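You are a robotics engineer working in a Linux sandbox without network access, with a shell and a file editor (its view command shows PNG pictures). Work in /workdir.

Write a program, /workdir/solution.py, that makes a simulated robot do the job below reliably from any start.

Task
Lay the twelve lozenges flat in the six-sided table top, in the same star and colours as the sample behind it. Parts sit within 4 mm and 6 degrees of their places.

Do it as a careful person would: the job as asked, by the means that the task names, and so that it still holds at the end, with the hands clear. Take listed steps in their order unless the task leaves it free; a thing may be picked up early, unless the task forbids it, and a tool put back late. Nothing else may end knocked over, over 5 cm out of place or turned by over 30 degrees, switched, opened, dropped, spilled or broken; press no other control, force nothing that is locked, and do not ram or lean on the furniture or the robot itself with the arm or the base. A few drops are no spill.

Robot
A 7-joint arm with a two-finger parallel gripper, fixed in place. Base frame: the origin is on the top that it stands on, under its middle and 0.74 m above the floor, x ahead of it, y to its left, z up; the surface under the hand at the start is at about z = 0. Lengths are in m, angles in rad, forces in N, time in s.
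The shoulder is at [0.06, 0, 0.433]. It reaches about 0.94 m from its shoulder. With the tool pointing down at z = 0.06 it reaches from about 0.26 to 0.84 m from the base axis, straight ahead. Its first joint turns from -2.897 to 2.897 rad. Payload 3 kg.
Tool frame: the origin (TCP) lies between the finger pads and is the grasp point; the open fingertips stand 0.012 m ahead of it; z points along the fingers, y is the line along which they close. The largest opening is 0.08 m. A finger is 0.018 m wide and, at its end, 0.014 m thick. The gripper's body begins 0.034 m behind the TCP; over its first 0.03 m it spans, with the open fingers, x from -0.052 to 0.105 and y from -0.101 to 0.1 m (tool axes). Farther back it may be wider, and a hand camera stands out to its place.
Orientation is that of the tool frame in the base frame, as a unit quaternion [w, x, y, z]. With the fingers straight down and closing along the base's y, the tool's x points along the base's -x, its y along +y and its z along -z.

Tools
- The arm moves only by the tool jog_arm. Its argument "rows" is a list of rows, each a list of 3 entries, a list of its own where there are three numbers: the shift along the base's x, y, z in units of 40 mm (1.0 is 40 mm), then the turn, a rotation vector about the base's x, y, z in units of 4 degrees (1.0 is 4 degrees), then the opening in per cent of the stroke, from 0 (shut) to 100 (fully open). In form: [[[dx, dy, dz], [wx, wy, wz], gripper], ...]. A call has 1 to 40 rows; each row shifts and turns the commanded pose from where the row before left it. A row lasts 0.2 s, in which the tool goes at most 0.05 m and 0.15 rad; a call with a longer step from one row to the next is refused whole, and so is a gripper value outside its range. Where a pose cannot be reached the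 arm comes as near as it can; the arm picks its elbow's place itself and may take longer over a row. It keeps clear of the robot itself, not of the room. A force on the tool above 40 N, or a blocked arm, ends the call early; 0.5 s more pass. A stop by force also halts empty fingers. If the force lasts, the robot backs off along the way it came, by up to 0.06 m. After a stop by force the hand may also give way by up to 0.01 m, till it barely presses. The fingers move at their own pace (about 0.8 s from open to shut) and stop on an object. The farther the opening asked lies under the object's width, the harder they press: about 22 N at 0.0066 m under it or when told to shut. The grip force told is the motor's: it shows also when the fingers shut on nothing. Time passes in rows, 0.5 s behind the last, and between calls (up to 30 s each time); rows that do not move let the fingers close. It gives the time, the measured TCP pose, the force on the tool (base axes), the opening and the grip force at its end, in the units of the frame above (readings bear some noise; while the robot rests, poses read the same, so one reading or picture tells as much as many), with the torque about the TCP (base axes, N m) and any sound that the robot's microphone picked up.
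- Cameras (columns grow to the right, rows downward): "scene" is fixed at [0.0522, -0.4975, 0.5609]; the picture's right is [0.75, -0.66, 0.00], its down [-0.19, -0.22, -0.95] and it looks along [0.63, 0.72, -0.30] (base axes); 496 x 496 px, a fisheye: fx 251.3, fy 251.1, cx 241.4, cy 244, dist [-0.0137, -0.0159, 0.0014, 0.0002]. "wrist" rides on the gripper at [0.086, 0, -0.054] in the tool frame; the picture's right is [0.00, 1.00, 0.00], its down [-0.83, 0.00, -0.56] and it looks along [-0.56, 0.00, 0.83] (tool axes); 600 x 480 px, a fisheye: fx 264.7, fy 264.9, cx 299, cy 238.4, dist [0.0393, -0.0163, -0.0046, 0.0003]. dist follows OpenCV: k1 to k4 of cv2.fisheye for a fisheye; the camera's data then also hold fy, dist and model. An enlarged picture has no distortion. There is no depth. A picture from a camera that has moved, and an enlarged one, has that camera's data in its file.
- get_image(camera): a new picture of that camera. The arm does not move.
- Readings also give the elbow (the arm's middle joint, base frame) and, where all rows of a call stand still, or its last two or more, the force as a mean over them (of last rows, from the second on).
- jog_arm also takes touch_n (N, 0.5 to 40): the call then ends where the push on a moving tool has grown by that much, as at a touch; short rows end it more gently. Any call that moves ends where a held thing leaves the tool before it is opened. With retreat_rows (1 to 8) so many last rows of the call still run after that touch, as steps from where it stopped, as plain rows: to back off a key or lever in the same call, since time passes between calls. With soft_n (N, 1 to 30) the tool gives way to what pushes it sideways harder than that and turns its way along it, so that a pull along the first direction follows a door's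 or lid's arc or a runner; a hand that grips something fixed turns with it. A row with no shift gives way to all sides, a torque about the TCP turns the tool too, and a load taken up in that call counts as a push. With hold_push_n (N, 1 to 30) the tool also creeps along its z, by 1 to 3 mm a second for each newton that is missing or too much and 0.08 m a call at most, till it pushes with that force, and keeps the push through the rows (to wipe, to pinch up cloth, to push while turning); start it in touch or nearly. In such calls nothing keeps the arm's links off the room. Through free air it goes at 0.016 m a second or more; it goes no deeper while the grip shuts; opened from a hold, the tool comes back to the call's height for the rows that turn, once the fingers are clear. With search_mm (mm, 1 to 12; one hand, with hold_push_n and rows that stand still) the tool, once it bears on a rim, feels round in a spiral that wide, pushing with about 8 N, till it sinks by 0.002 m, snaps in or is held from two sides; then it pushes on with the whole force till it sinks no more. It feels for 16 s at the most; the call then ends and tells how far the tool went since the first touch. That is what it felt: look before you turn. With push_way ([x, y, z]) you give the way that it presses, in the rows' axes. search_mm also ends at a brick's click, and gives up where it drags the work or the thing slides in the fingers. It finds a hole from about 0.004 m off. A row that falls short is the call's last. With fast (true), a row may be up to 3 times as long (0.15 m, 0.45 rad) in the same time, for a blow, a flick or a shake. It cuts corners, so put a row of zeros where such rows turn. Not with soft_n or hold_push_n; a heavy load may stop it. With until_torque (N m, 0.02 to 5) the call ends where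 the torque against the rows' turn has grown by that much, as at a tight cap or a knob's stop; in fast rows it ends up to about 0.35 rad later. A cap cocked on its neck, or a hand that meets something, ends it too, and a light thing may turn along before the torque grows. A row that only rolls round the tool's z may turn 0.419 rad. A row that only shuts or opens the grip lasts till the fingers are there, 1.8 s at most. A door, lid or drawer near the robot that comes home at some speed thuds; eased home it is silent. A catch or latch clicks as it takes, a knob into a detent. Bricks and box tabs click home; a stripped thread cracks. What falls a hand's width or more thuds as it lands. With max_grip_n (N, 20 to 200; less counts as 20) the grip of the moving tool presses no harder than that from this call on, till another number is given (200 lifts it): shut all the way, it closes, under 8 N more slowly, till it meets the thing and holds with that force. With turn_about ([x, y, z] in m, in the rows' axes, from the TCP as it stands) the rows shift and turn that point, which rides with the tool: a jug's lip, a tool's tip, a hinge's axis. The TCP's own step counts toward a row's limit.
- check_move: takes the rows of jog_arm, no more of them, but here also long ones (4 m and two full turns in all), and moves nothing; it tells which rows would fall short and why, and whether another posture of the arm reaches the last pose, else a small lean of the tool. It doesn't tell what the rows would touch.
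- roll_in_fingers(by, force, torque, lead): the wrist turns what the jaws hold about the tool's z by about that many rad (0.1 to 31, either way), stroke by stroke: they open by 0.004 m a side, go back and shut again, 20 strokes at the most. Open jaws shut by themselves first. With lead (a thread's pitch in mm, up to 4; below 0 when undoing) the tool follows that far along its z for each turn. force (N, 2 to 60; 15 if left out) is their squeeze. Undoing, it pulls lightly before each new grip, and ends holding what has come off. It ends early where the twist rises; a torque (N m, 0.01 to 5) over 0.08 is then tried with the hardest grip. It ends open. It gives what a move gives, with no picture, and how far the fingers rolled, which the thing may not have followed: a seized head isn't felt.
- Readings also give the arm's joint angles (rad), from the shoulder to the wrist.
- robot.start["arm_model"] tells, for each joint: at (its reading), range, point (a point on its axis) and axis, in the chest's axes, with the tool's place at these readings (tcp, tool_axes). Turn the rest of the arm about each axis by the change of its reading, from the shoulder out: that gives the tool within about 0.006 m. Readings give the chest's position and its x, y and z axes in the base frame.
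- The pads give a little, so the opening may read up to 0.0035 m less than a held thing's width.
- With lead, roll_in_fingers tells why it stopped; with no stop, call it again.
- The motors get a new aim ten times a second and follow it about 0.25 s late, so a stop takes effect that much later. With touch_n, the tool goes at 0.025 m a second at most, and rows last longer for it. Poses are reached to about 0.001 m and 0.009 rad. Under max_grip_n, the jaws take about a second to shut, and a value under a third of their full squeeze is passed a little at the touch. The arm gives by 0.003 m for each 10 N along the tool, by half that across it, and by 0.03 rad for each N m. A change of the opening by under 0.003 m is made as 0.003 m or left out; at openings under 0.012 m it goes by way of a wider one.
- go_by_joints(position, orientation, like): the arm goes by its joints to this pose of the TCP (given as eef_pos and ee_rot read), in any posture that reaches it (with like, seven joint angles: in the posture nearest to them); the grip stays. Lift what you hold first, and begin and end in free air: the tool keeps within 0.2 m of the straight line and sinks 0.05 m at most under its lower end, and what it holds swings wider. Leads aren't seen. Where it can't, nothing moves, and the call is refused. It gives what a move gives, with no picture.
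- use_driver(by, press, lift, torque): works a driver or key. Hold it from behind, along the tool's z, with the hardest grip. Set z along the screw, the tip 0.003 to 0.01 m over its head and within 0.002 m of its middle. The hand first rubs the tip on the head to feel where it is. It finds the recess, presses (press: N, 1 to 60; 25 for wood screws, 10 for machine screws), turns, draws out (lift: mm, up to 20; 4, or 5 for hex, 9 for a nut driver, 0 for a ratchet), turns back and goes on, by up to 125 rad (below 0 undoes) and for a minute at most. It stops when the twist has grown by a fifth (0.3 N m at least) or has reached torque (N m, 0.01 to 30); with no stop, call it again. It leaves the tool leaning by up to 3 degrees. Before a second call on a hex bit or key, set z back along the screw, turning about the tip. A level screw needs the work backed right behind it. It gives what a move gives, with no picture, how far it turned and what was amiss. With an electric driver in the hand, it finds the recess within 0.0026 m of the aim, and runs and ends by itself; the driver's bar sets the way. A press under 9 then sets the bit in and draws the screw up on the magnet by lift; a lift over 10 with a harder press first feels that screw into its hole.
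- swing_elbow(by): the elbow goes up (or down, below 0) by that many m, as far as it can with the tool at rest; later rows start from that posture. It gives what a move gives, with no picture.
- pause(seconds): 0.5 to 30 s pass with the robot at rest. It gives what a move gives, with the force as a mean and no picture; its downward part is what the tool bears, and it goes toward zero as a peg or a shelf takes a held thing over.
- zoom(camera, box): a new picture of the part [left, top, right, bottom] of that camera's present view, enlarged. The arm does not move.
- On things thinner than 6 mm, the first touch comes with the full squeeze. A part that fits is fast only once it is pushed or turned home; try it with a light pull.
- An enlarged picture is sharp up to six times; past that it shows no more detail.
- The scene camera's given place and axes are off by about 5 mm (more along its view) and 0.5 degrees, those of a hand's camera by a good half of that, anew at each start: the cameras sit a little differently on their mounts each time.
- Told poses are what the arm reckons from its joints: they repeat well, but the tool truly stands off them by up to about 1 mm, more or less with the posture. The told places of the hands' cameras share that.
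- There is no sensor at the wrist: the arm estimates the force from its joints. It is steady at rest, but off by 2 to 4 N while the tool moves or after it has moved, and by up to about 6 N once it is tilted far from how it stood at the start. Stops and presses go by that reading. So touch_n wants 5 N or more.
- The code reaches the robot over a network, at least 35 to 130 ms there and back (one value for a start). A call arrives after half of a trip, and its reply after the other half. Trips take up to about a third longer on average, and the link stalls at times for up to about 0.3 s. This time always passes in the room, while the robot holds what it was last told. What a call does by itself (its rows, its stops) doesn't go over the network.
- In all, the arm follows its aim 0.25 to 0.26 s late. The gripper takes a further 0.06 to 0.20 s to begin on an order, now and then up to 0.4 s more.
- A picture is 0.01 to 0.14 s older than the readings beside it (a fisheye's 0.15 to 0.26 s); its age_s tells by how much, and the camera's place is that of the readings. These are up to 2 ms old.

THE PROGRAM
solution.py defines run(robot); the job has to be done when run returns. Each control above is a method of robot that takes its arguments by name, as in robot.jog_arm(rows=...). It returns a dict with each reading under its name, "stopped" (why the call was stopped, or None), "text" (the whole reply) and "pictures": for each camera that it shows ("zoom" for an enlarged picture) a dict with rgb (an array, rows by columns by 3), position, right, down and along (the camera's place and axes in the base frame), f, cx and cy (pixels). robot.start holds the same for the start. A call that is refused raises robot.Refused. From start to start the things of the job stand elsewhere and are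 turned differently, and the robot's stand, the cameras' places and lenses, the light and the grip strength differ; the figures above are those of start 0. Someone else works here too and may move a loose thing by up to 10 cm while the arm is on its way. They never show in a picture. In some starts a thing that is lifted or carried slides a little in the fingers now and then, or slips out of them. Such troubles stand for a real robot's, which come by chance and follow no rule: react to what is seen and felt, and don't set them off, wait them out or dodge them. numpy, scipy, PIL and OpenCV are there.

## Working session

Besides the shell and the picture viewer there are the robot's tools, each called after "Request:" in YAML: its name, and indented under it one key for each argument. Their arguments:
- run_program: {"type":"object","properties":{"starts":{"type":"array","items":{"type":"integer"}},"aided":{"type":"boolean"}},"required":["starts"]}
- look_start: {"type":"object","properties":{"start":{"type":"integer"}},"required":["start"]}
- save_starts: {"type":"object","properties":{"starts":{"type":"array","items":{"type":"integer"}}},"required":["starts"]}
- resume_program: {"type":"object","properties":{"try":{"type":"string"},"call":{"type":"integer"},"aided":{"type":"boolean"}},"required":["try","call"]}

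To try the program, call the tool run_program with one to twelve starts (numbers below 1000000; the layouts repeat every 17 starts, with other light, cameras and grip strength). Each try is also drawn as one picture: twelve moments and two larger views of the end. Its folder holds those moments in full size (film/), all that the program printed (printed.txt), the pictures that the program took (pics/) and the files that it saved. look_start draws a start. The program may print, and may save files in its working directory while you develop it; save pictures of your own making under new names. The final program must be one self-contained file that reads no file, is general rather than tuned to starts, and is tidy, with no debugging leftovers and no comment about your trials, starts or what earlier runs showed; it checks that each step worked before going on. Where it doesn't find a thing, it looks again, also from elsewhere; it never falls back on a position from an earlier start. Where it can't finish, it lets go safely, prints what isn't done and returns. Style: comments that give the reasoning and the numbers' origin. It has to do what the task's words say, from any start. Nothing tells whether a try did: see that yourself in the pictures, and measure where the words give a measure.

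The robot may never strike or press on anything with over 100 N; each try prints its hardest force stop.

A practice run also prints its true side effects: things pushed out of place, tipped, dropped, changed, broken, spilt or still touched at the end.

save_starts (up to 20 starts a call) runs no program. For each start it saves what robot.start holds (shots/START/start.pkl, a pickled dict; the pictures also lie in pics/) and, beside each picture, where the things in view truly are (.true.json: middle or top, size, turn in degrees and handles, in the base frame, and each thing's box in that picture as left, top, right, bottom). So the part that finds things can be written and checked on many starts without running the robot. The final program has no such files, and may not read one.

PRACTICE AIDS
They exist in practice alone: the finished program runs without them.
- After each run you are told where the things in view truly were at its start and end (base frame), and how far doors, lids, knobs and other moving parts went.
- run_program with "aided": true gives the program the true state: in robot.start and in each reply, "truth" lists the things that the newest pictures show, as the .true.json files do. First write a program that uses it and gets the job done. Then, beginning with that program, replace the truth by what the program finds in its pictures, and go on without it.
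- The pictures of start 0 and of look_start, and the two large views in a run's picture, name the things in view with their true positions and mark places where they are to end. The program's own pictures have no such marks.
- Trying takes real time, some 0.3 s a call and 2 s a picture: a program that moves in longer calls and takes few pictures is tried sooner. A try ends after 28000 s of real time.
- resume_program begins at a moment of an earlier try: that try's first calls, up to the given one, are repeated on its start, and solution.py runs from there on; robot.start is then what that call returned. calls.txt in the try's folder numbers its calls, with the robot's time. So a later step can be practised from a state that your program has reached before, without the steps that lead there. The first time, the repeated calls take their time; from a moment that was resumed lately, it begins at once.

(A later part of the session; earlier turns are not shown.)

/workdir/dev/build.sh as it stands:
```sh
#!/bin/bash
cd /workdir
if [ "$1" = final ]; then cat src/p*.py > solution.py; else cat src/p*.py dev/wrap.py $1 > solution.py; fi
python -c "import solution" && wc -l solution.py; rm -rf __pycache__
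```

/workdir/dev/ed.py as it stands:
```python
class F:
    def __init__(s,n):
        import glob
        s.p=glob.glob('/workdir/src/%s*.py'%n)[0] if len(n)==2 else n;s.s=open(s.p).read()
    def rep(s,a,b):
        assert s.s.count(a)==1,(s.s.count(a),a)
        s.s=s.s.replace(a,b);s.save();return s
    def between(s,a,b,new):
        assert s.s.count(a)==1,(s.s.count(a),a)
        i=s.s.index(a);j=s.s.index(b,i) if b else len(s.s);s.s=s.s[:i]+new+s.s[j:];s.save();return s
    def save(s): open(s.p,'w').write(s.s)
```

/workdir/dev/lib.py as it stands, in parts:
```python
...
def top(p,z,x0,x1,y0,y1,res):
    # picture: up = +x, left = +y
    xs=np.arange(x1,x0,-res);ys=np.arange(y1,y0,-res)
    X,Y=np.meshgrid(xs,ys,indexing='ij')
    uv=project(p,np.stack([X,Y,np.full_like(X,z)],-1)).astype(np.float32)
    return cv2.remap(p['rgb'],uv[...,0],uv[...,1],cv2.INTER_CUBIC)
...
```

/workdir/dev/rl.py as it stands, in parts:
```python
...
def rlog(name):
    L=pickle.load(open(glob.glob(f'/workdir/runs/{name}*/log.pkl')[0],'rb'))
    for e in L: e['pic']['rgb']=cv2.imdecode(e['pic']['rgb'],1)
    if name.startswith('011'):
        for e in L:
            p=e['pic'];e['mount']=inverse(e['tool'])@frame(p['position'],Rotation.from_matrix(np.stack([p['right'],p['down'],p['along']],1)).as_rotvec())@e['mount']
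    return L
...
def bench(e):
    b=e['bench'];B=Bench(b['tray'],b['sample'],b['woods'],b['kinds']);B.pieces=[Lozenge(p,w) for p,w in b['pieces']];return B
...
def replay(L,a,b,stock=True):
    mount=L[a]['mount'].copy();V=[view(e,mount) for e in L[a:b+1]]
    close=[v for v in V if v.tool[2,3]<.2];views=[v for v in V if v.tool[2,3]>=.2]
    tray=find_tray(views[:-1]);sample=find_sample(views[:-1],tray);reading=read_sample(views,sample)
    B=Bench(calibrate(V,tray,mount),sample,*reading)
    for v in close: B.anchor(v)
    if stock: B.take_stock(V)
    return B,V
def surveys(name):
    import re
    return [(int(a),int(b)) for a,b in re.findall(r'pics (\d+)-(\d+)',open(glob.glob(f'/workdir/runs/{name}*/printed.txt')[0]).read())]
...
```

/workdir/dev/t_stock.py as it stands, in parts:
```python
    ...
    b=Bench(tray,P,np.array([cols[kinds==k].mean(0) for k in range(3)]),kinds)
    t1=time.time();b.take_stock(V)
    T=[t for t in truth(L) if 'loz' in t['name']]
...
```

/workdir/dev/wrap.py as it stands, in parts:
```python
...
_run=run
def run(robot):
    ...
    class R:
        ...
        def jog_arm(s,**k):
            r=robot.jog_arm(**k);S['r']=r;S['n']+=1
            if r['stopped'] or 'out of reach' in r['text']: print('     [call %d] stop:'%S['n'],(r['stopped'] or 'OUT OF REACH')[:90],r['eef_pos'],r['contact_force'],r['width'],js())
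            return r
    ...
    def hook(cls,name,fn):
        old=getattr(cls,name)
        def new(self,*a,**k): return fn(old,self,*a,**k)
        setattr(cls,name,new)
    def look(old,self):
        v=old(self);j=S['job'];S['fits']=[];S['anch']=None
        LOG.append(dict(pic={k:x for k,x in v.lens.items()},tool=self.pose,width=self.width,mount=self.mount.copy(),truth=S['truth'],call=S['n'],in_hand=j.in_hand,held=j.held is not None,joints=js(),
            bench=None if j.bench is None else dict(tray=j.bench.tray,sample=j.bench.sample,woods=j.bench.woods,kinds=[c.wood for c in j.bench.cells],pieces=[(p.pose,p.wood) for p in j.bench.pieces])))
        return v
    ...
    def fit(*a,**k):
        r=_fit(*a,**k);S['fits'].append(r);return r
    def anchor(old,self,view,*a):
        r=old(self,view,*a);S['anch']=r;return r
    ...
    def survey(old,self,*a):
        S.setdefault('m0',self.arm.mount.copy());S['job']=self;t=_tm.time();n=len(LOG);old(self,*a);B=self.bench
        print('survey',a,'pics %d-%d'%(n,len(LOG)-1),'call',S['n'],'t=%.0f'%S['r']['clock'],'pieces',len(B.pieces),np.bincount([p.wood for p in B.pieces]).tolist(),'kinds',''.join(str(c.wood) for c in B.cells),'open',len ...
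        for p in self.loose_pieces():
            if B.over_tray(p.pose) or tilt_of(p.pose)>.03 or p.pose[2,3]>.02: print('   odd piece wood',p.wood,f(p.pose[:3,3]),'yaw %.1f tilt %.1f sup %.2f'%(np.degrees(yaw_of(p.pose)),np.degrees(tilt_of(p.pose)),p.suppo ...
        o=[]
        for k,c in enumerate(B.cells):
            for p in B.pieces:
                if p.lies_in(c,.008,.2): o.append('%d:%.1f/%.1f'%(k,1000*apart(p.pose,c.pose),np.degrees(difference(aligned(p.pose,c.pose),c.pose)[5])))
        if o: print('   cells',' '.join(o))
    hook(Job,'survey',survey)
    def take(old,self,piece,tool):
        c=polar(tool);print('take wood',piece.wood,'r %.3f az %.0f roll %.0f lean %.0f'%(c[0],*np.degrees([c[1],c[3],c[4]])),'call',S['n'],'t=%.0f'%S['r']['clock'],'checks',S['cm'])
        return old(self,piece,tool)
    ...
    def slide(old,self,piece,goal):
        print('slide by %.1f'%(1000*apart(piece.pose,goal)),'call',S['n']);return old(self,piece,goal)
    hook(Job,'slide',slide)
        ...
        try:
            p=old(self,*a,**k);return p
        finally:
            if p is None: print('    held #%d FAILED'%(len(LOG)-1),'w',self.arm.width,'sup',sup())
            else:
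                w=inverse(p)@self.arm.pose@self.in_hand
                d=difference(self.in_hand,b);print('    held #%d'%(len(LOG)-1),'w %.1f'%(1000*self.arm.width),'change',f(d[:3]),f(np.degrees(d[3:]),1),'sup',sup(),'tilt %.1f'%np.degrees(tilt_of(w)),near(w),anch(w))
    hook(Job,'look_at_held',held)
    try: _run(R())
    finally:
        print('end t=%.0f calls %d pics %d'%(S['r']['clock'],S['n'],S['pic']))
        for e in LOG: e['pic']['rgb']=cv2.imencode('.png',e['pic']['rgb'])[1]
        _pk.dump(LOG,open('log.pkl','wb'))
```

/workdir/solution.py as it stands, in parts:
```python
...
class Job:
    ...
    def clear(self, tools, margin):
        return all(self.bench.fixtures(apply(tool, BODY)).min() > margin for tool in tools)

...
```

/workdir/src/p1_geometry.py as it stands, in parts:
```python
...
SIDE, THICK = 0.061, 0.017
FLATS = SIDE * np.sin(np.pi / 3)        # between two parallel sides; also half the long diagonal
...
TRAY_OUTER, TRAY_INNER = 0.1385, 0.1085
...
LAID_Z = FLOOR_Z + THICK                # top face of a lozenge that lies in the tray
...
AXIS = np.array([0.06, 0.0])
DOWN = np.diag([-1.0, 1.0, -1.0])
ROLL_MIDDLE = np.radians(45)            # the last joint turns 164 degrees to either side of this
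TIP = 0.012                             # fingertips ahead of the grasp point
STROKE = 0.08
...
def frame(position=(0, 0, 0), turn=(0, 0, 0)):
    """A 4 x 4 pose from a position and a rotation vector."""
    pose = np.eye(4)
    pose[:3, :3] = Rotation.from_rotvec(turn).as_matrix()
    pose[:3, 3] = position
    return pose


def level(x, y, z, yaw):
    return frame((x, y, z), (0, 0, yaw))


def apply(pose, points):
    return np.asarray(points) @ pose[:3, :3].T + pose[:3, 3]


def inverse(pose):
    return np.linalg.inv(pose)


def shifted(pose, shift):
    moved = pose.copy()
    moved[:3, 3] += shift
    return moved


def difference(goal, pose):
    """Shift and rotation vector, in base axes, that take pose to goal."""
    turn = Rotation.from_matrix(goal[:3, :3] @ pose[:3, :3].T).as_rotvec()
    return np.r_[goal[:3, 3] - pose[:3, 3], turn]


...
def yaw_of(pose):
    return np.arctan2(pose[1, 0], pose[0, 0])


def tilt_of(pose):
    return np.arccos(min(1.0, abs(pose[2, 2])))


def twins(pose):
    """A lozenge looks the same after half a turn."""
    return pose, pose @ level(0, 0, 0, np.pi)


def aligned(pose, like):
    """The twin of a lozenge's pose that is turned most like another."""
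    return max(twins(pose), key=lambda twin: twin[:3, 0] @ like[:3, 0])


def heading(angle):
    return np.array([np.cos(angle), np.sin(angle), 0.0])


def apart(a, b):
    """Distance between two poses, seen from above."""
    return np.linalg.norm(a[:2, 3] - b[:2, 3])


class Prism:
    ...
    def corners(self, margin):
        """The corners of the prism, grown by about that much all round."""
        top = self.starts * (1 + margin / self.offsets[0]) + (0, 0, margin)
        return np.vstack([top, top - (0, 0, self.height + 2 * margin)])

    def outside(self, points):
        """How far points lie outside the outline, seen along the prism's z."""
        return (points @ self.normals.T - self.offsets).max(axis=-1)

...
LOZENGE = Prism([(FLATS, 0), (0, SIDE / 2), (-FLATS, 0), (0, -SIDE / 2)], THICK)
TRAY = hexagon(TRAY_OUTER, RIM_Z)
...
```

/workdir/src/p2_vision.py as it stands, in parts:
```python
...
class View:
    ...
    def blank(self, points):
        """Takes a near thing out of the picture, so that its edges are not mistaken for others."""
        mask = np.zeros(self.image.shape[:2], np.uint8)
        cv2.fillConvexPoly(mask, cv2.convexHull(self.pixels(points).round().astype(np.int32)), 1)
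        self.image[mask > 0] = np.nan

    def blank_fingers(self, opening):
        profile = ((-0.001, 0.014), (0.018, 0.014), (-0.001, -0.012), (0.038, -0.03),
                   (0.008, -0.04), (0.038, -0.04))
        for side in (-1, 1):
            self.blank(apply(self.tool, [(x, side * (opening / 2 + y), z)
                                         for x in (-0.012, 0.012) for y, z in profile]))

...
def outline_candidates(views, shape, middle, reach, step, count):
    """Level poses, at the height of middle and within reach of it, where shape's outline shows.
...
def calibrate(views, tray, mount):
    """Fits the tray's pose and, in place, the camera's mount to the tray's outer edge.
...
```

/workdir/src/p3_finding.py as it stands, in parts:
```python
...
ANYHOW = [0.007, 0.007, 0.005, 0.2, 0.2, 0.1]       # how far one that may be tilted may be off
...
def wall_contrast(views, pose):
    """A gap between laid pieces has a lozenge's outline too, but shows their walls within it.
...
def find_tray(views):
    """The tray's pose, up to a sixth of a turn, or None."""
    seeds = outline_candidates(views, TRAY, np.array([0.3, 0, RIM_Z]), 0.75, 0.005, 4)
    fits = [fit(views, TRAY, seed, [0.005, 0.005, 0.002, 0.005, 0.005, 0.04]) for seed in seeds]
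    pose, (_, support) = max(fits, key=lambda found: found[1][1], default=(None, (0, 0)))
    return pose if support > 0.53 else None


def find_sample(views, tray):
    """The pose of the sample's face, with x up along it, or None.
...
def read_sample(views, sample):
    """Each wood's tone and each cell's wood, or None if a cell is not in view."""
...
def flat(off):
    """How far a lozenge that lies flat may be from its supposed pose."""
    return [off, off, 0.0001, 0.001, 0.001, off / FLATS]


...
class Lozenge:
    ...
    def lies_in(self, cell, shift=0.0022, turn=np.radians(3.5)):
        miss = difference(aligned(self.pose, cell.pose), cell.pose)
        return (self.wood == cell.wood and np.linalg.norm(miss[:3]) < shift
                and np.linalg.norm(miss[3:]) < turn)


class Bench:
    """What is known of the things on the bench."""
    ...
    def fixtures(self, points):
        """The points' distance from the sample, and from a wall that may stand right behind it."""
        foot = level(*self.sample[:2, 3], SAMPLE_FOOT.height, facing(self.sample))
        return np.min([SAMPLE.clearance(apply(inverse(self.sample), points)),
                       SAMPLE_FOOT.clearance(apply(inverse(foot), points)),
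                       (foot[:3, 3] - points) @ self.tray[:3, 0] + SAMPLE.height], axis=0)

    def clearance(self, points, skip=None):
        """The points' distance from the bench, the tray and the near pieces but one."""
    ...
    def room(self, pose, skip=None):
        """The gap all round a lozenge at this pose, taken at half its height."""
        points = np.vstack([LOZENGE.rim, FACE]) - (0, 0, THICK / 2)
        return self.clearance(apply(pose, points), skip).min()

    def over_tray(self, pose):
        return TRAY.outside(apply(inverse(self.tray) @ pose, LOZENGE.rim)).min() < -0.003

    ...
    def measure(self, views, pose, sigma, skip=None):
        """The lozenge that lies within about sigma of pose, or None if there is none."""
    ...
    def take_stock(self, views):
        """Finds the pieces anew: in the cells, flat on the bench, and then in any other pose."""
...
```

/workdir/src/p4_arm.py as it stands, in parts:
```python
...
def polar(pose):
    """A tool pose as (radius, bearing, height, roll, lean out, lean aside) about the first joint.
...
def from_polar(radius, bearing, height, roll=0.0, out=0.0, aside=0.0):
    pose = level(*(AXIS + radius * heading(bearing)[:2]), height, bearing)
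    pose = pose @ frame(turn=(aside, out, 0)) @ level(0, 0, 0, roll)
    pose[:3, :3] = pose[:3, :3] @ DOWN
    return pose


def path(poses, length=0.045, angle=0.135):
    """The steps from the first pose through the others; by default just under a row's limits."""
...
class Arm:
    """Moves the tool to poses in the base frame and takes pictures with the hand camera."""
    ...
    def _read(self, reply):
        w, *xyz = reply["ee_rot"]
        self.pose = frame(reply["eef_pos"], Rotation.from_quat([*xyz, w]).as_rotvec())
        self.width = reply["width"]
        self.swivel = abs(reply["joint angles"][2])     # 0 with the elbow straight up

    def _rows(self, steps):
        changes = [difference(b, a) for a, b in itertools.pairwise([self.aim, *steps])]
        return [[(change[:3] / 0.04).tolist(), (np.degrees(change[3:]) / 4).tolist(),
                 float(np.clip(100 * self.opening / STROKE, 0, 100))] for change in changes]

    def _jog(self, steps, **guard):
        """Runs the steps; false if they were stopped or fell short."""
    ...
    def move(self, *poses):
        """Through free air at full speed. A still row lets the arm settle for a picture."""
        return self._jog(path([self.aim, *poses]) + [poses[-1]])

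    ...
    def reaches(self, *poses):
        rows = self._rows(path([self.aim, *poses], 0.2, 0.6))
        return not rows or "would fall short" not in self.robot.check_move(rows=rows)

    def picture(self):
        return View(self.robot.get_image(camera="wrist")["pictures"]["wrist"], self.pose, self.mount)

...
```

```bash
cd /workdir/dev && python - <<'EOF'
from ed import F
f=F('p1')
f.rep('0.1385, 0.1085','0.1385, 0.108')
f.between('# Laid edge to edge','# The sample leans','''# Laid edge to edge, the pattern is 2.3 mm narrower all round than the tray. The cells' middles
# are set so far out that the corners meet the rim and each joint is 1.3 mm wide.
CORNER_RADIUS, STAR_RADIUS = 1.5 * SIDE + 0.0026, FLATS + 0.0013

''')
f=F('p2')
f.rep('def outline_candidates(views, shape, middle, reach, step, count):','def outline_candidates(views, shape, middle, reach, step):')
f.rep('''picks out the right ones.
''','''picks out the right ones. The
    best come first.
''')
f.rep('return [level(*plane[row, column], yaws[k]) for k, row, column in found[:count]]','return (level(*plane[row, column], yaws[k]) for k, row, column in found[:500])')
f=F('p3')
f.rep('''0.75, 0.005, 4)
    fits = [fit(views, TRAY, seed, [0.005, 0.005, 0.002, 0.005, 0.005, 0.04]) for seed in seeds]
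''','''0.75, 0.005)
    fits = [fit(views, TRAY, seed, [0.005, 0.005, 0.002, 0.005, 0.005, 0.04])
            for seed in itertools.islice(seeds, 4)]
''')
f.rep('''    support: float = 0.0
''','''    support: float = 0.0
    slides: int = 0

    @property
    def is_flat(self):
        """Whether it lies on the bench or on the tray's floor, and not on an edge or another."""
        return tilt_of(self.pose) < 0.04 and self.pose[2, 3] < LAID_Z + 0.003
''')
f.between('    def take_stock(self, views):',None,'''    def take_stock(self, views, earlier):
        """Finds the pieces: flat on the bench, flat in the tray, and then in any other pose."""
        def is_piece(piece):
            gap = piece.is_flat and self.over_tray(piece.pose) and wall_contrast(views, piece.pose) > 0.85
            return (np.linalg.norm(self.woods - piece.tone, axis=1).min() < 2 and piece.uneven < 0.3
                    and not gap and self.fixtures(piece.pose[:3, 3]) > 0)

        def add(seeds, sigma, support=0.0):
            found = [piece for seed in seeds if (piece := self.measure(views, seed, sigma))]
            for piece in sorted(found, key=lambda piece: -piece.support):
                if piece.support > support and self.room(piece.pose) > -0.003 and is_piece(piece):
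                    self.pieces.append(piece)

        def seeds(height, reach, count, possible):
            if len(self.pieces) >= len(self.cells):
                return []
            outlines = outline_candidates(views, LOZENGE, np.array([*self.tray[:2, 3], height]),
                                          reach, 0.004)
            return list(itertools.islice((seed for seed in outlines if possible(seed)
                                          and self.room(seed) > -0.007
                                          and self.fixtures(seed[:3, 3]) > 0), count))

        def near_a_prop(pose):
            return (apart(pose, self.tray) < TRAY_OUTER + 0.09 or self.fixtures(pose[:3, 3]) < 0.06
                    or any(apart(pose, piece.pose) < 0.1 for piece in self.pieces))

        def empty_cells():
            return [cell.pose for cell in self.cells if self.room(cell.pose) > -0.007]

        add(seeds(THICK, 0.66, 30, lambda pose: not self.over_tray(pose)), flat(0.003))
        add(empty_cells(), flat(0.0015), 0.85)
        add(empty_cells() + seeds(LAID_Z, TRAY_INNER, 20, self.over_tray), flat(0.003))
        for height in (0.026, 0.034, 0.042):
            add(seeds(height, 0.66, 25, near_a_prop), ANYHOW, 0.8)
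        # A fallen piece may hide others. What cannot be made out under it has not moved.
        for fallen in [piece for piece in self.pieces if not piece.is_flat]:
            for view in views:
                view.blank(apply(fallen.pose, LOZENGE.corners(0.002)))
            add(empty_cells(), flat(0.002))
            self.pieces += [piece for piece in earlier if piece.is_flat and self.room(piece.pose) > -0.003
                            and apart(piece.pose, fallen.pose) < 0.08]
        self.sort_woods()

    def sort_woods(self):
        """Gives each piece its wood. The sample is lit otherwise than the bench, so the tones are
        matched as a set, which a common shift does not upset. Then the pieces' own tones count."""
        tones = np.array([piece.tone for piece in self.pieces]).reshape(-1, 3)
        kinds = np.array([cell.wood for cell in self.cells])
        pieces, cells = linear_sum_assignment(((tones[:, None] - self.woods[kinds]) ** 2).sum(axis=2))
        for wood in set(kinds[cells]):
            self.woods[wood] = np.median(tones[pieces[kinds[cells] == wood]], axis=0)
        for piece in self.pieces:
            piece.wood = np.argmin(np.linalg.norm(self.woods - piece.tone, axis=1))
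''')
f=F('p4')
f.between('    def feel(self','    def reaches','''    def feel(self, *poses):
        """Slowly, ending at a touch of 7 N; on the move the force reading is off by up to 4 N."""
        return self._jog(path([self.aim, *poses], 0.0025, 0.02) + [poses[-1]], touch_n=7)

    def press_along(self, *poses):
        """Slowly through the poses, at whatever height keeps the tool pressing down with 8 N."""
        steps = [shifted(step, (0, 0, self.aim[2, 3] - step[2, 3]))
                 for step in path([self.aim, *poses], 0.003, 0.025)]
        steps = [self.aim] * 4 + steps + [steps[-1] if steps else self.aim] * 2
        rows = self._rows(steps)
        for first in range(0, len(rows), 40):
            self._read(self.robot.jog_arm(rows=rows[first:first + 40], hold_push_n=8,
                                          push_way=[0, 0, -1]))
        self.aim = self.pose

    def grip(self, opening):
        self.opening = opening
        self._jog([self.aim] * 3)

    def _repose(self, control, **arguments):
        """A change of posture. Where the robot finds none, the one it has must do."""
        try:
            self._read(control(**arguments))
            self.aim = self.pose
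        except self.robot.Refused:
            pass

    def raise_elbow(self):
        """The arm swings its elbow aside near the base and leaves it there, which costs reach."""
        if self.swivel > 0.3:
            self._repose(self.robot.swing_elbow, by=0.2)

    def untwist(self):
        """High above the bench: back to the plain posture, if the shoulder has turned over."""
        if self.swivel > 1.3:
            bearing = np.clip(polar(self.pose)[1], -1, 1)
            goal = from_polar(0.4, bearing, 0.42)
            self.move(goal)
            *xyz, w = Rotation.from_matrix(goal[:3, :3]).as_quat().tolist()
            self._repose(self.robot.go_by_joints, position=goal[:3, 3].tolist(),
                         orientation=[w, *xyz], like=[bearing, -0.3, 0, 2.65, 0, 1.0, 0])

''')
EOF
cat > ../src/p5_job.py <<'EOF'


# ---------------------------------------------------------------- the hand's poses

FINGER_GAP = 0.0015     # the fingers stay this far from other things: the pose is good to 1 mm
OPEN = FLATS + 0.010    # the opening for taking a lozenge and for letting it go
CARRY_Z = 0.07          # of the TCP: low, so that a piece that slips does not fall far
RING = 0.34             # a radius at which the hand turns freely between the base and the sample
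LEAN = np.radians(14)   # higher up, the hand leans out so far, or the elbow would fold to its stop

# Points on the hand in the tool frame: the gripper's body, the camera across it, the wrist.
BODY = np.array(
    [(x, y, z) for z in (-0.034, -0.065, -0.1)
     for xs, ys in (((-0.034, 0, 0.034), np.linspace(-0.101, 0.101, 9)),
                    ((-0.052, 0.07, 0.105), (-0.05, 0, 0.05))) for x in xs for y in ys]
    + [heading(a) * 0.09 + (0, 0, z) for a in np.arange(16) * np.pi / 8 for z in (-0.14, -0.2, -0.3)])


def fingers(opening):
    """Points on the fingers, which are 18 x 14 mm at the tip and thicker farther up."""
    return np.array([(x, side * (opening / 2 + y), z) for side in (-1, 1) for x in (-0.009, 0, 0.009)
                     for y, z in ((0.001, TIP), (0.007, TIP), (0.014, TIP), (0.02, 0))])


def fingertips_at(point, yaw, pitch):
    """The tool's pose with the middle of its tips at a point, pitched about the closing line."""
    pose = level(*point, yaw) @ frame(turn=(0, pitch, 0)) @ frame((0, 0, TIP))
    pose[:3, :3] = pose[:3, :3] @ DOWN
    return pose


def grasps(most_pitch, depths, shifts):
    """Tool poses in a lozenge's frame that grip two parallel sides, each with a cost.

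    The pads stay flat on the sides at any pitch, which extends the reach inward and outward.
    A depth is that of the fingers' lowest corner under the top; a shift runs along the sides.
    """
    pitches = np.radians(np.arange(-most_pitch, most_pitch + 1, 6))
    return [(fingertips_at(shift * heading(yaw) - (0, 0, depth - 0.009 * abs(np.sin(pitch))), yaw, pitch),
             10 * abs(pitch) + 700 * (depths[0] - depth) + 150 * abs(shift))
            for yaw in np.radians((30, -30)) for pitch in pitches
            for depth in depths for shift in shifts]


# Held by its top 10 mm, a piece still enters its gap by 5 mm before the fingers have to stop.
LAYING = grasps(12, [0.010], [0])
CLEARING = grasps(42, [0.013, 0.008, 0.0045], [0, -0.01, 0.01])


def above(tool):
    return shifted(tool, (0, 0, max(CARRY_Z - tool[2, 3], 0.03)))


def backed_off(tool):
    """The pose as high as that, but on the tool's own axis."""
    return shifted(tool, tool[:3, 2] * (above(tool) - tool)[2, 3] / tool[2, 2])


def strain(tool):
    """How awkward a pose is for the arm; infinite if it is not a centimetre inside its reach.

    By the arm's model, the tool reaches from 0.24 to 0.78 m when it points down at the bench.
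    Leaning the hand adds 0.43 m per rad to that inward and 0.16 m per rad outward.
    """
    radius, _, _, roll, lean, _ = polar(tool)
    spare = min(radius + 0.43 * lean - 0.252, 0.768 - radius - 0.16 * lean)
    if spare < 0 or abs(roll - ROLL_MIDDLE) > np.radians(150) or tilt_of(tool) > 0.85:
        return np.inf
    # With no roll, the camera looks away from the robot and from glare.
    return abs(roll) / 2 + max(0, 0.8 - spare / 0.04)


# ---------------------------------------------------------------- the job

class Setback(Exception):
    """A step did not work out. The job goes on after a fresh look at everything."""


class Job:
    def __init__(self, robot):
        self.arm = Arm(robot)
        self.bench = None
        self.held = None            # the piece in the fingers
        self.in_hand = None         # its pose in the tool frame
        self.lain = []              # the points on the bench where pieces were first found
        self.reachable = {}         # the robot's answers, by tool pose
        self.trying = None          # the tool pose of the step under way
        self.failed = []            # those of the steps that went wrong
        self.idle = 0               # rounds since the pattern last grew

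    # ---- getting about

    def is_free(self, way):
        """Whether the hand, and what it holds, can go this way without touching anything."""
        tools = path([self.arm.aim, *way], 0.02, 0.1)[1:]
        low = fingers(OPEN)
        if self.held:
            low = np.vstack([low, apply(self.in_hand, LOZENGE.rim - (0, 0, THICK))])
        return (all(self.bench.fixtures(apply(tool, BODY)).min() > 0.008
                    and self.bench.clearance(apply(tool, low)).min() > 0.005 for tool in tools)
                and self.arm.reaches(*way))

    def route(self, goal):
        """Poses that lead to the goal, or None: in to a radius where the hand can turn, round,
        and out again. It goes higher only if something is in the way."""
        ends = polar(self.arm.aim), polar(goal)
        for outer, height in ((0.42, 0), (RING, 0), (0.42, 0.1), (RING, 0.13), (RING, 0.33)):
            (leave, up), (arrive, over) = [
                [from_polar(np.clip(radius, RING, outer), bearing, h, roll, LEAN * (h > 0.11))
                 for h in (max(z, min(height, 0.1)), max(z, height))]
                for radius, bearing, z, roll, *_ in ends]
            rise, sink = (shifted(pose, (0, 0, max(0, min(height, 0.1) - pose[2, 3])))
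                          for pose in (self.arm.aim, goal))
            way = [rise, leave, up, over, arrive, sink, goal]
            if self.is_free(way):
                return way
        return None

    def travel(self, goal):
        self.arm.raise_elbow()
        way = self.route(goal)
        if not (way and self.arm.move(*way)):
            raise Setback("the move was cut short" if way else "there was no free way")

    def can_work_at(self, tool):
        """Whether the arm gets to this low pose, clear of the room and of the robot itself."""
        if (min(self.bench.fixtures(apply(pose, BODY)).min() for pose in (tool, above(tool))) < 0.012
                or self.bench.clearance(apply(tool, BODY)).min() < 0.005):
            return False
        key = tool.round(3).tobytes()
        if key not in self.reachable:
            ends = [from_polar(0.36, bearing, 0.13, roll)
                    for _, bearing, _, roll, *_ in map(polar, (self.arm.aim, tool))]
            # The pose will be corrected by a few millimetres, so it is tried that much worse.
            radius, bearing, *_ = polar(tool)
            worse = shifted(tool, 0.005 * np.sign(radius - 0.5) * heading(bearing) - (0, 0, 0.003))
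            self.reachable[key] = self.arm.reaches(*ends, backed_off(worse), worse)
        return self.reachable[key]

    def effort(self, tool):
        """The cost of working at a pose. What went wrong once is next tried in another way."""
        misses = [abs(difference(tool, failed)) for failed in self.failed if apart(tool, failed) < 0.015]
        return strain(tool) + 2 * sum(miss[3:].max() < 0.08 for miss in misses)

    def rise(self):
        """Up from wherever the hand is, to where it passes over everything."""
        if self.arm.aim[2, 3] < CARRY_Z - 0.005:
            self.arm.move(above(self.arm.aim))
        _, bearing, height, *_ = polar(self.arm.aim)
        inside = from_polar(RING + 0.01, bearing, max(height, 0.14), 0, LEAN)
        self.arm.move(*(self.bench and self.route(inside) or [above(self.arm.aim), inside]))
        self.arm.raise_elbow()
        self.arm.move(from_polar(RING + 0.01, bearing, 0.33, 0, LEAN))
        self.arm.untwist()

    # ---- looking

    def survey(self):
        """Finds everything anew; after rounds that brought nothing, from more and other places."""
        attempt = max(self.idle - 1, 0)
        radius, height, turn = ((0.36, 0.33, 0), (0.44, 0.38, 12), (0.35, 0.32, -10))[attempt % 3]
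        sweep = 112 if attempt else 80
        bearings = np.radians(np.arange(-sweep, sweep + 1, 32) + turn)
        if polar(self.arm.aim)[1] > 0:
            bearings = bearings[::-1]
        self.arm.opening = STROKE
        self.rise()
        views = [self.arm.look() for bearing in bearings
                 if self.arm.move(from_polar(radius, bearing, height, 0, LEAN))]
        tray = find_tray(views)
        sample = None if tray is None else find_sample(views, tray)
        if sample is None:
            raise Setback("the table top and its sample were not both found")
        # From a little higher and with the hand upright, it does not hide the sample's top.
        self.arm.move(from_polar(0.42, polar(sample)[1], 0.40))
        views.append(self.arm.look())
        reading = read_sample(views, sample)
        if reading is None:
            raise Setback("the sample's pattern was not all in view")
        earlier = self.bench.pieces if self.bench else []
        self.bench = Bench(tray, sample, *reading)
        close = self.tray_views(np.radians(turn))
        self.bench = Bench(calibrate(views + close, tray, self.arm.mount), sample, *reading)
        for view in close:
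            self.bench.anchor(view)
        self.bench.take_stock(views + close, earlier)
        self.lain = self.lain or [np.array([*piece.pose[:2, 3], THICK])
                                  for piece in self.bench.pieces]
        self.reachable.clear()

    def tray_views(self, turn):
        """Close views of the tray with the hand turned four ways."""
        radius, bearing, *_ = polar(self.bench.tray)
        views = []
        for height, roll in ((0.14, -1.3), (0.14, 2.4), (0.14, 1.2), (0.17, 0)):
            way = self.route(from_polar(max(radius + 0.02, RING), bearing, height, roll + turn, LEAN))
            if way and self.arm.move(*way):
                views.append(self.arm.look())
        return views

    def recheck(self, piece):
        """Measures a piece from where the hand is, since it may have moved. Gives the change
        from true poses to those that the arm would tell there."""
        view = self.arm.look()
        fix = self.bench.anchor(view, piece) if self.bench.over_tray(piece.pose) else np.eye(4)
        sigma = flat(0.003) if piece.is_flat else [0.0015] * 3 + [0.02] * 3
        seen = self.bench.measure([view], piece.pose, sigma, piece)
        if seen is None or np.linalg.norm(seen.tone - self.bench.woods[piece.wood]) > 1.6:
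            raise Setback("a lozenge is not where it was expected")
        piece.pose = seen.pose
        return inverse(fix)

    def look_at_held(self, anchor=False):
        """Measures how the piece sits in the fingers. Gives the change from true poses to told
        ones, which is found from the tray in the same picture if anchor is set."""
        if not abs(self.arm.width - FLATS) < 0.004:
            raise Setback("the fingers do not hold a lozenge")
        view = self.arm.picture()
        view.tool = np.eye(4)
        # Between the pads it can slide along the tool's x and z, and turn about its y.
        fits = [fit([view], LOZENGE, self.in_hand, sigma) for sigma in (
            [0.001] * 3 + [0.01] * 3, [0.006, 0.001, 0.004, 0.03, 0.15, 0.02])]
        (kept, (_, support)), (slid, (_, slid_support)) = fits
        if max(support, slid_support) < 0.7:
            raise Setback("the lozenge was not made out in the fingers")
        self.in_hand = slid if slid_support > support + 0.04 else kept
        if not anchor:
            return np.eye(4)
        view.tool = self.arm.pose
        view.blank_fingers(self.arm.width)
        view.blank(apply(view.tool @ self.in_hand, LOZENGE.corners(0.002)))
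        return inverse(self.bench.anchor(view))

    # ---- handling

    def take(self, piece, grasp):
        """Grips a piece and lifts it."""
        self.trying = piece.pose @ grasp
        self.arm.opening = OPEN
        self.travel(backed_off(self.trying))
        to_told = self.recheck(piece)
        tool = to_told @ piece.pose @ grasp
        self.arm.move(shifted(tool, -0.022 * tool[:3, 2]))
        if not self.arm.feel(tool):
            raise Setback("the fingers did not get down beside the lozenge")
        self.arm.grip(0)
        self.held, self.in_hand = piece, inverse(grasp)
        self.bench.pieces.remove(piece)
        self.arm.move(backed_off(tool))
        self.look_at_held()

    def drop_needed(self, tool):
        """How far above this pose the piece is let go, so that the fingers touch nothing."""
        lifts = np.arange(0, 0.03, 0.0005)
        points = apply(tool, np.vstack([fingers(FLATS), fingers(OPEN + 0.002)]))
        gaps = self.bench.clearance(points + lifts[:, None, None] * (0, 0, 1)).min(axis=1)
        return lifts[np.argmax(np.r_[gaps[:-1] >= FINGER_GAP, True])]

    def way_in(self, goal):
        """The pose near the goal at which a piece goes down with the widest gap round it."""
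        shifts = [np.array([x, y, 0]) * 0.0004 for x in range(-9, 10) for y in range(-9, 10)]
        return shifted(goal, max(shifts, key=lambda shift: (
            min(self.bench.room(shifted(goal, shift)), 0.003) - 0.15 * np.linalg.norm(shift))))

    def insert(self, goal):
        """Lowers the held piece into its gap in the tray, as far as the fingers allow.

        They cannot enter the joints, so they stop just above the neighbours or the rim. If the
        piece catches on an edge, it is lifted, measured again and tried a little to one side.
        """
        def tool_for(place, height):
            return shifted(to_told @ place @ inverse(self.in_hand), (0, 0, height))

        widest = self.way_in(goal)
        to_told = self.look_at_held(anchor=True)
        for attempt in range(5):
            entry = shifted(widest, 0.0007 * bool(attempt) * heading(attempt * np.pi / 2))
            self.arm.feel(tool_for(entry, THICK + 0.004))
            to_told = self.look_at_held(anchor=True)
            drop = max(self.drop_needed(place @ inverse(self.in_hand)) for place in (entry, goal))
            if drop > THICK - 0.002:
                raise Setback("the lozenge sits too deep in the fingers")
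            self.arm.move(tool_for(entry, THICK + 0.002))
            self.arm.feel(tool_for(entry, drop))
            if self.arm.pose[2, 3] < tool_for(entry, drop + 0.002)[2, 3]:
                self.arm.feel(tool_for(goal, drop))
                return
        raise Setback("the lozenge did not go into its gap")

    def lay(self, goal):
        """Lays the held piece down at the goal, and checks that it lies there."""
        self.trying = goal @ inverse(self.in_hand)
        self.travel(above(self.trying))
        if self.bench.over_tray(goal):
            self.insert(goal)
        else:
            self.look_at_held()
            tool = goal @ inverse(self.in_hand)
            self.arm.move(shifted(tool, (0, 0, THICK + 0.008)))
            self.arm.feel(tool)
            if self.arm.pose[2, 3] > tool[2, 3] + 0.005:
                raise Setback("the lozenge did not get down to the bench")
        piece, self.held = self.held, None
        self.arm.grip(OPEN)
        piece.pose = goal
        self.bench.pieces.append(piece)
        self.arm.move(above(self.arm.aim))
        self.recheck(piece)

    def slide(self, piece, goal):
        """Presses the shut fingers on a piece's top and slides it to the goal; false if the arm
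        cannot get there. The pads grip the wood better than the wood grips the tray.

        A piece that lies askew is pressed on its high side, which levels it, and is wiggled at
        the goal so that it finds its gap.
        """
        def ends(y, yaw, pitch):
            spot = (*(0.018 * piece.pose[2, :2] + (0, y)), 0)
            return [fingertips_at(apply(pose, spot), yaw_of(pose) + yaw, pitch)
                    for pose in (piece.pose, goal)]

        def cost(contact):
            return sum(map(self.effort, ends(*contact))) + 100 * abs(contact[0]) + 20 * abs(contact[2])

        goal = aligned(goal, piece.pose)
        contacts = itertools.product((0, 0.01, -0.01), np.radians((90, -90, 0, 180)),
                                     np.radians((0, 6, -6, 12, -12)))
        contact = next((contact for contact in sorted(contacts, key=cost) if cost(contact) < np.inf
                        and all(map(self.can_work_at, ends(*contact)))), None)
        if contact is None or piece.slides >= 3:
            return False
        piece.slides += 1
        self.trying = ends(*contact)[0]
        self.arm.opening = OPEN
        self.travel(above(shifted(self.trying, (0, 0, 0.03 * tilt_of(piece.pose)))))
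        to_told = self.recheck(piece)
        start, end = (to_told @ tool for tool in ends(*contact))
        self.arm.grip(0)
        self.arm.move(shifted(start, (0, 0, 0.01 + 0.025 * tilt_of(piece.pose))))
        if self.arm.feel(shifted(start, (0, 0, -0.01))):
            raise Setback("the fingers did not meet the lozenge's top")
        # The arm and the pads give about a millimetre before the piece follows.
        way = (end - start)[:3, 3] * (1, 1, 0)
        end = shifted(end, 0.001 * way / (np.linalg.norm(way) + 1e-9))
        wiggle = [] if piece.is_flat else np.linspace(0, 2 * np.pi, 7)
        self.arm.press_along(end, *(shifted(end, 0.003 * heading(a)) for a in wiggle), end)
        self.arm.move(above(self.arm.aim))
        self.arm.grip(OPEN)
        piece.pose = goal
        self.recheck(piece)
        return True

    def free_hand(self):
        """After a setback: lifts the hand, and sets down on the bench what it may still hold."""
        if self.arm.aim[2, 3] < CARRY_Z - 0.005:
            self.arm.move(above(self.arm.aim))
        self.arm.grip(self.arm.opening)
        if self.held and self.arm.width > 0.01:
            tools = [twin @ fingertips_at((0, 0, -0.014), np.pi / 6, 0)
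                     for place in self.spare_places() for twin in twins(place)]
            for tool in sorted(tools, key=self.effort):
                way = self.can_work_at(tool) and self.route(shifted(above(tool), (0, 0, 0.02)))
                if way and self.arm.move(*way):
                    break
            if self.arm.width > 0.01:
                self.arm.feel(shifted(self.arm.aim, (0, 0, TIP + 0.003 - self.arm.aim[2, 3])))
                self.arm.grip(min(self.arm.width + 0.012, STROKE))
                self.arm.move(above(self.arm.aim))
        self.held = None

    # ---- deciding

    def open_cells(self):
        return [cell for cell in self.bench.cells
                if not any(piece.lies_in(cell) for piece in self.bench.pieces)]

    def loose_pieces(self):
        return [piece for piece in self.bench.pieces
                if not any(piece.lies_in(cell) for cell in self.bench.cells)]

    def spare_places(self):
        """Free places where the arm works at ease. They are taken from where pieces have lain
        and half way between two such, since there is sure to be bench there."""
        def is_spare(point):
            return (self.bench.fixtures(point) > 0.1 and TRAY.outside(apply(to_tray, point)) > 0.085
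                    and all(apart(frame(point), piece.pose) > 0.115 for piece in self.bench.pieces))

        to_tray = inverse(self.bench.tray)
        points = [(a + b) / 2 for a, b in itertools.combinations_with_replacement(self.lain, 2)]
        points.sort(key=lambda point: abs(np.linalg.norm(point[:2] - AXIS) - 0.48))
        return [level(*point, yaw) for point in itertools.islice(filter(is_spare, points), 3)
                for yaw in np.radians((0, 60, 120))]

    def transfer(self, pieces, goals, choice):
        """Takes one of the pieces to one of the goals with one grasp of the choice, by the
        easiest way there is; false if there is none."""
        ways = []
        for grasp, cost in choice:
            points = apply(grasp, np.vstack([fingers(OPEN), fingers(FLATS)]))
            starts = [(self.effort(pose @ grasp), piece, pose)
                      for piece in pieces for pose in twins(piece.pose)
                      if self.bench.clearance(apply(pose, points), piece).min() > 0.0004]
            ends = [(self.effort(pose @ grasp), pose)
                    for goal in goals if starts for pose in twins(goal)]
            ways += [(cost + taking + laying, piece, start, end, grasp)
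                     for taking, piece, start in starts for laying, end in ends]
        for cost, piece, start, end, grasp in sorted(ways, key=lambda way: way[0]):
            if cost < np.inf and self.can_work_at(start @ grasp) and self.can_work_at(end @ grasp):
                piece.pose = start
                self.take(piece, grasp)
                self.lay(end)
                return True
        return False

    def home_of(self, piece):
        """The open cell of its wood that a piece lies in or on, roughly, or None."""
        near = [cell for cell in self.open_cells() if cell.wood == piece.wood
                and apart(piece.pose, cell.pose) < 0.05 and abs(piece.pose[:2, 0] @ cell.pose[:2, 1]) < 0.5]
        return min(near, key=lambda cell: apart(piece.pose, cell.pose), default=None)

    def tidy(self, strays):
        """Deals with one of the pieces that are in or on the tray but not in their places."""
        for piece in strays:
            home = self.home_of(piece)
            if home and piece.is_flat and self.slide(piece, home.pose):
                return True
        if self.transfer(strays, self.spare_places(), CLEARING):
            return True
        # The fingers have no room beside it. It is pressed into its own gap; or else, and every
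        # third time, it is drawn out over the edge that it leans on.
        for piece in strays:
            home = self.home_of(piece)
            if not piece.is_flat:
                uphill = -piece.pose[:2, 2] / (np.linalg.norm(piece.pose[:2, 2]) + 1e-9)
                out = level(*(piece.pose[:2, 3] + 0.035 * uphill), LAID_Z + THICK, yaw_of(piece.pose))
                if self.slide(piece, home.pose if home and self.idle % 3 < 2 else out):
                    return True
        # One that lies flat in a wrong gap is freed by taking out its neighbours.
        wrong = [piece for piece in strays if piece.is_flat and not self.home_of(piece)]
        around = [other for other in self.bench.pieces if self.bench.over_tray(other.pose)
                  and any(apart(other.pose, piece.pose) < 0.11 for piece in wrong)]
        return self.transfer(around, self.spare_places(), CLEARING)

    def widen(self, cell):
        """If a gap is too narrow, slides the neighbour that juts into it back to its place."""
        refusals = sum(apart(tool, cell.pose) < 0.015 for tool in self.failed)
        if self.bench.room(self.way_in(cell.pose)) > 0.0001 + 0.0003 * refusals:
            return False
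        outline = apply(cell.pose, LOZENGE.rim - (0, 0, THICK / 2))
        laid = [(LOZENGE.clearance(apply(inverse(piece.pose), outline)).min(), piece, place.pose)
                for piece in self.bench.pieces for place in self.bench.cells if piece.lies_in(place)]
        return any(gap < 0.0007 and self.slide(piece, place)
                   for gap, piece, place in sorted(laid, key=lambda item: item[0]))

    def nearest_workable(self, cell):
        """The cell's pose, or where the robot's own base is in the open hand's way, a pose
        farther in from which the piece can be slid home."""
        inward = (self.bench.tray[:3, 3] - cell.pose[:3, 3]) * (1, 1, 0)
        for share in (0, 0.25, 0.48):
            pose = shifted(cell.pose, share * inward)
            tools = sorted((twin @ grasp for grasp, _ in LAYING for twin in twins(pose)), key=tilt_of)
            if any(strain(tool) < np.inf and self.can_work_at(tool) for tool in tools):
                return pose
        return cell.pose

    def step(self):
        """Does the next thing that brings the pattern on; false if there is nothing it can do."""
        loose = self.loose_pieces()
        if self.tidy([piece for piece in loose if self.bench.over_tray(piece.pose)]):
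            return True
        # The corners come first: they rest against the rim, and then frame the star. Of each
        # kind, the cells nearest the robot are the choosiest about the grasp.
        cells = self.open_cells()
        cells = [cell for cell in cells if cell in self.bench.cells[:6]] or cells
        for cell in sorted(cells, key=lambda cell: polar(cell.pose)[0]):
            goal = self.nearest_workable(cell)
            pieces = [piece for piece in loose if piece.wood == cell.wood]
            if pieces and self.bench.room(goal) > -0.003 and (
                    self.widen(cell) or self.transfer(pieces, [goal], LAYING)):
                return True
        # What lies too near or too far for a steep grasp is first put where it can be taken anew.
        wanted = [piece for piece in loose if any(piece.wood == cell.wood for cell in cells)]
        return self.transfer(wanted, self.spare_places(), CLEARING)

    def work(self):
        """Surveys, and lays pieces till a step fails or none is left; then surveys again.

        The job is done when a survey finds every cell filled. It is given up after ten rounds
        in a row that brought it no further.
        """
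        fewest = 13
        while self.idle < 10:
            try:
                self.trying = None
                self.survey()
                if not self.open_cells():
                    return True
                for _ in range(24):
                    if not (self.open_cells() and self.step()):
                        break
            except Setback as setback:
                print(f"Looking again: {setback}.")
                self.failed += [] if self.trying is None else [self.trying]
                self.free_hand()
            left = len(self.open_cells()) if self.bench else 13
            fewest, self.idle = min(left, fewest), 0 if left < fewest else self.idle + 1
        return False


def run(robot):
    job = Job(robot)
    done = job.work()
    job.arm.opening = STROKE
    job.rise()
    if done:
        print("All twelve lozenges lie in their places.")
    elif job.bench:
        print(f"Not done: {len(job.open_cells())} of the twelve places are not filled.")
    else:
        print("Not done: the table top or its sample was not found; nothing was moved.")
EOF
python - <<'EOF'
from ed import F
f=F('/workdir/dev/wrap.py')
f.rep("def take(old,self,piece,tool):\n        c=polar(tool);","def take(old,self,piece,tool):\n        c=polar(piece.pose@tool);")
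f.rep("'call',S['n'],'t=%.0f'%S['r']['clock'],'checks'","'tips',f(apply(tool,(0,0,TIP))),'call',S['n'],'t=%.0f'%S['r']['clock'],'checks'")
f.rep("print('survey',a,","print('survey',self.idle,")
f.rep("print('slide by %.1f'%(1000*apart(piece.pose,goal)),","print('slide by %.1f tilt %.0f'%(1000*apart(piece.pose,goal),np.degrees(tilt_of(piece.pose))),")
f.rep("(r['stopped'] or 'OUT OF REACH')[:90]","(r['stopped'] or 'OUT OF REACH')[11:60]")
f.rep("    try: _run(R())","""    import random
    rng=random.Random(int(abs(robot.start['eef_pos'][0])*1e5)+int(robot.start['clock']*10)+globals().get('SEED',0))
    def jog(old,self,steps,**g):
        j=S.get('job');S['inj']=S.get('inj',0)
        if globals().get('INJECT') and j and j.held and len(steps)>6 and not g and self.width>.04 and S['inj']<globals().get('MOST',99) and j.bench.over_tray(steps[-1]) and len(j.open_cells())<=globals().get('FROM',12) and rng.random()<INJECT:
            S['inj']+=1;k=len(steps)-rng.choice([1,2,2,3,3,4,4,5]);print('INJECTED SLIP %d rows before the end'%(len(steps)-k))
            rows=self._rows(steps)
            for row in rows[k:]: row[2]=100
            self._read(self.robot.jog_arm(rows=rows[-40:]));self.aim=self.pose;return False
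        return old(self,steps,**g)
    hook(Arm,'_jog',jog)
    def grip(old,self,o):
        if o>0 and self.opening==0 and self.width>.04: print('      release miss',f(difference(self.pose,S['goal'])),'z %.1f'%(1000*self.pose[2,3]))
        return old(self,o)
    hook(Arm,'grip',grip)
    def feel(old,self,*p):
        S['goal']=p[-1];return old(self,*p)
    hook(Arm,'feel',feel)
    try: _run(R())""")
f=F('/workdir/dev/rl.py')
f.rep("B.take_stock(V)","B.take_stock(V,[])")
f=F('/workdir/dev/t_stock.py')
f.rep("b.take_stock(V)","b.take_stock(V,[])")
EOF
./build.sh; cat > t_b.py <<'EOF'
from rl import *
for name,idx in (('012_start3',[0]),('013_start0',[3,4,8]),('013_start14',[1,2,3]),('013_start2',[1])):
    L=rlog(name);S=surveys(name)
    for i in idx:
        t=time.time();B,V=replay(L,*S[i])
        print(name,i,len(B.pieces),np.bincount([p.wood for p in B.pieces]),'laid',sum(any(p.lies_in(c) for c in B.cells) for p in B.pieces),'%.0fs'%(time.time()-t))
        for p in B.pieces:
            if not any(p.lies_in(c) for c in B.cells) and (B.over_tray(p.pose) or not p.is_flat): print('    ',p.wood,np.round(1000*p.pose[:3,3]),'%.0f %.0f sup %.2f'%(np.degrees(yaw_of(p.pose)),np.degrees(tilt_of(p.pose)),p.support))
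EOF
python t_b.py
```

```text
1454 solution.py
012_start3 0 12 [6 3 3] laid 11 15s
013_start0 3 13 [7 3 3] laid 11 17s
013_start0 4 14 [8 3 3] laid 11 15s
013_start0 8 14 [9 2 3] laid 11 16s
013_start14 1 12 [6 3 3] laid 4 19s
013_start14 2 12 [6 4 2] laid 7 17s
013_start14 3 12 [6 4 2] laid 8 33s
     1 [-139.  842.   31.] 44 25 sup 1.00
013_start2 1 11 [5 3 3] laid 5 61s
```

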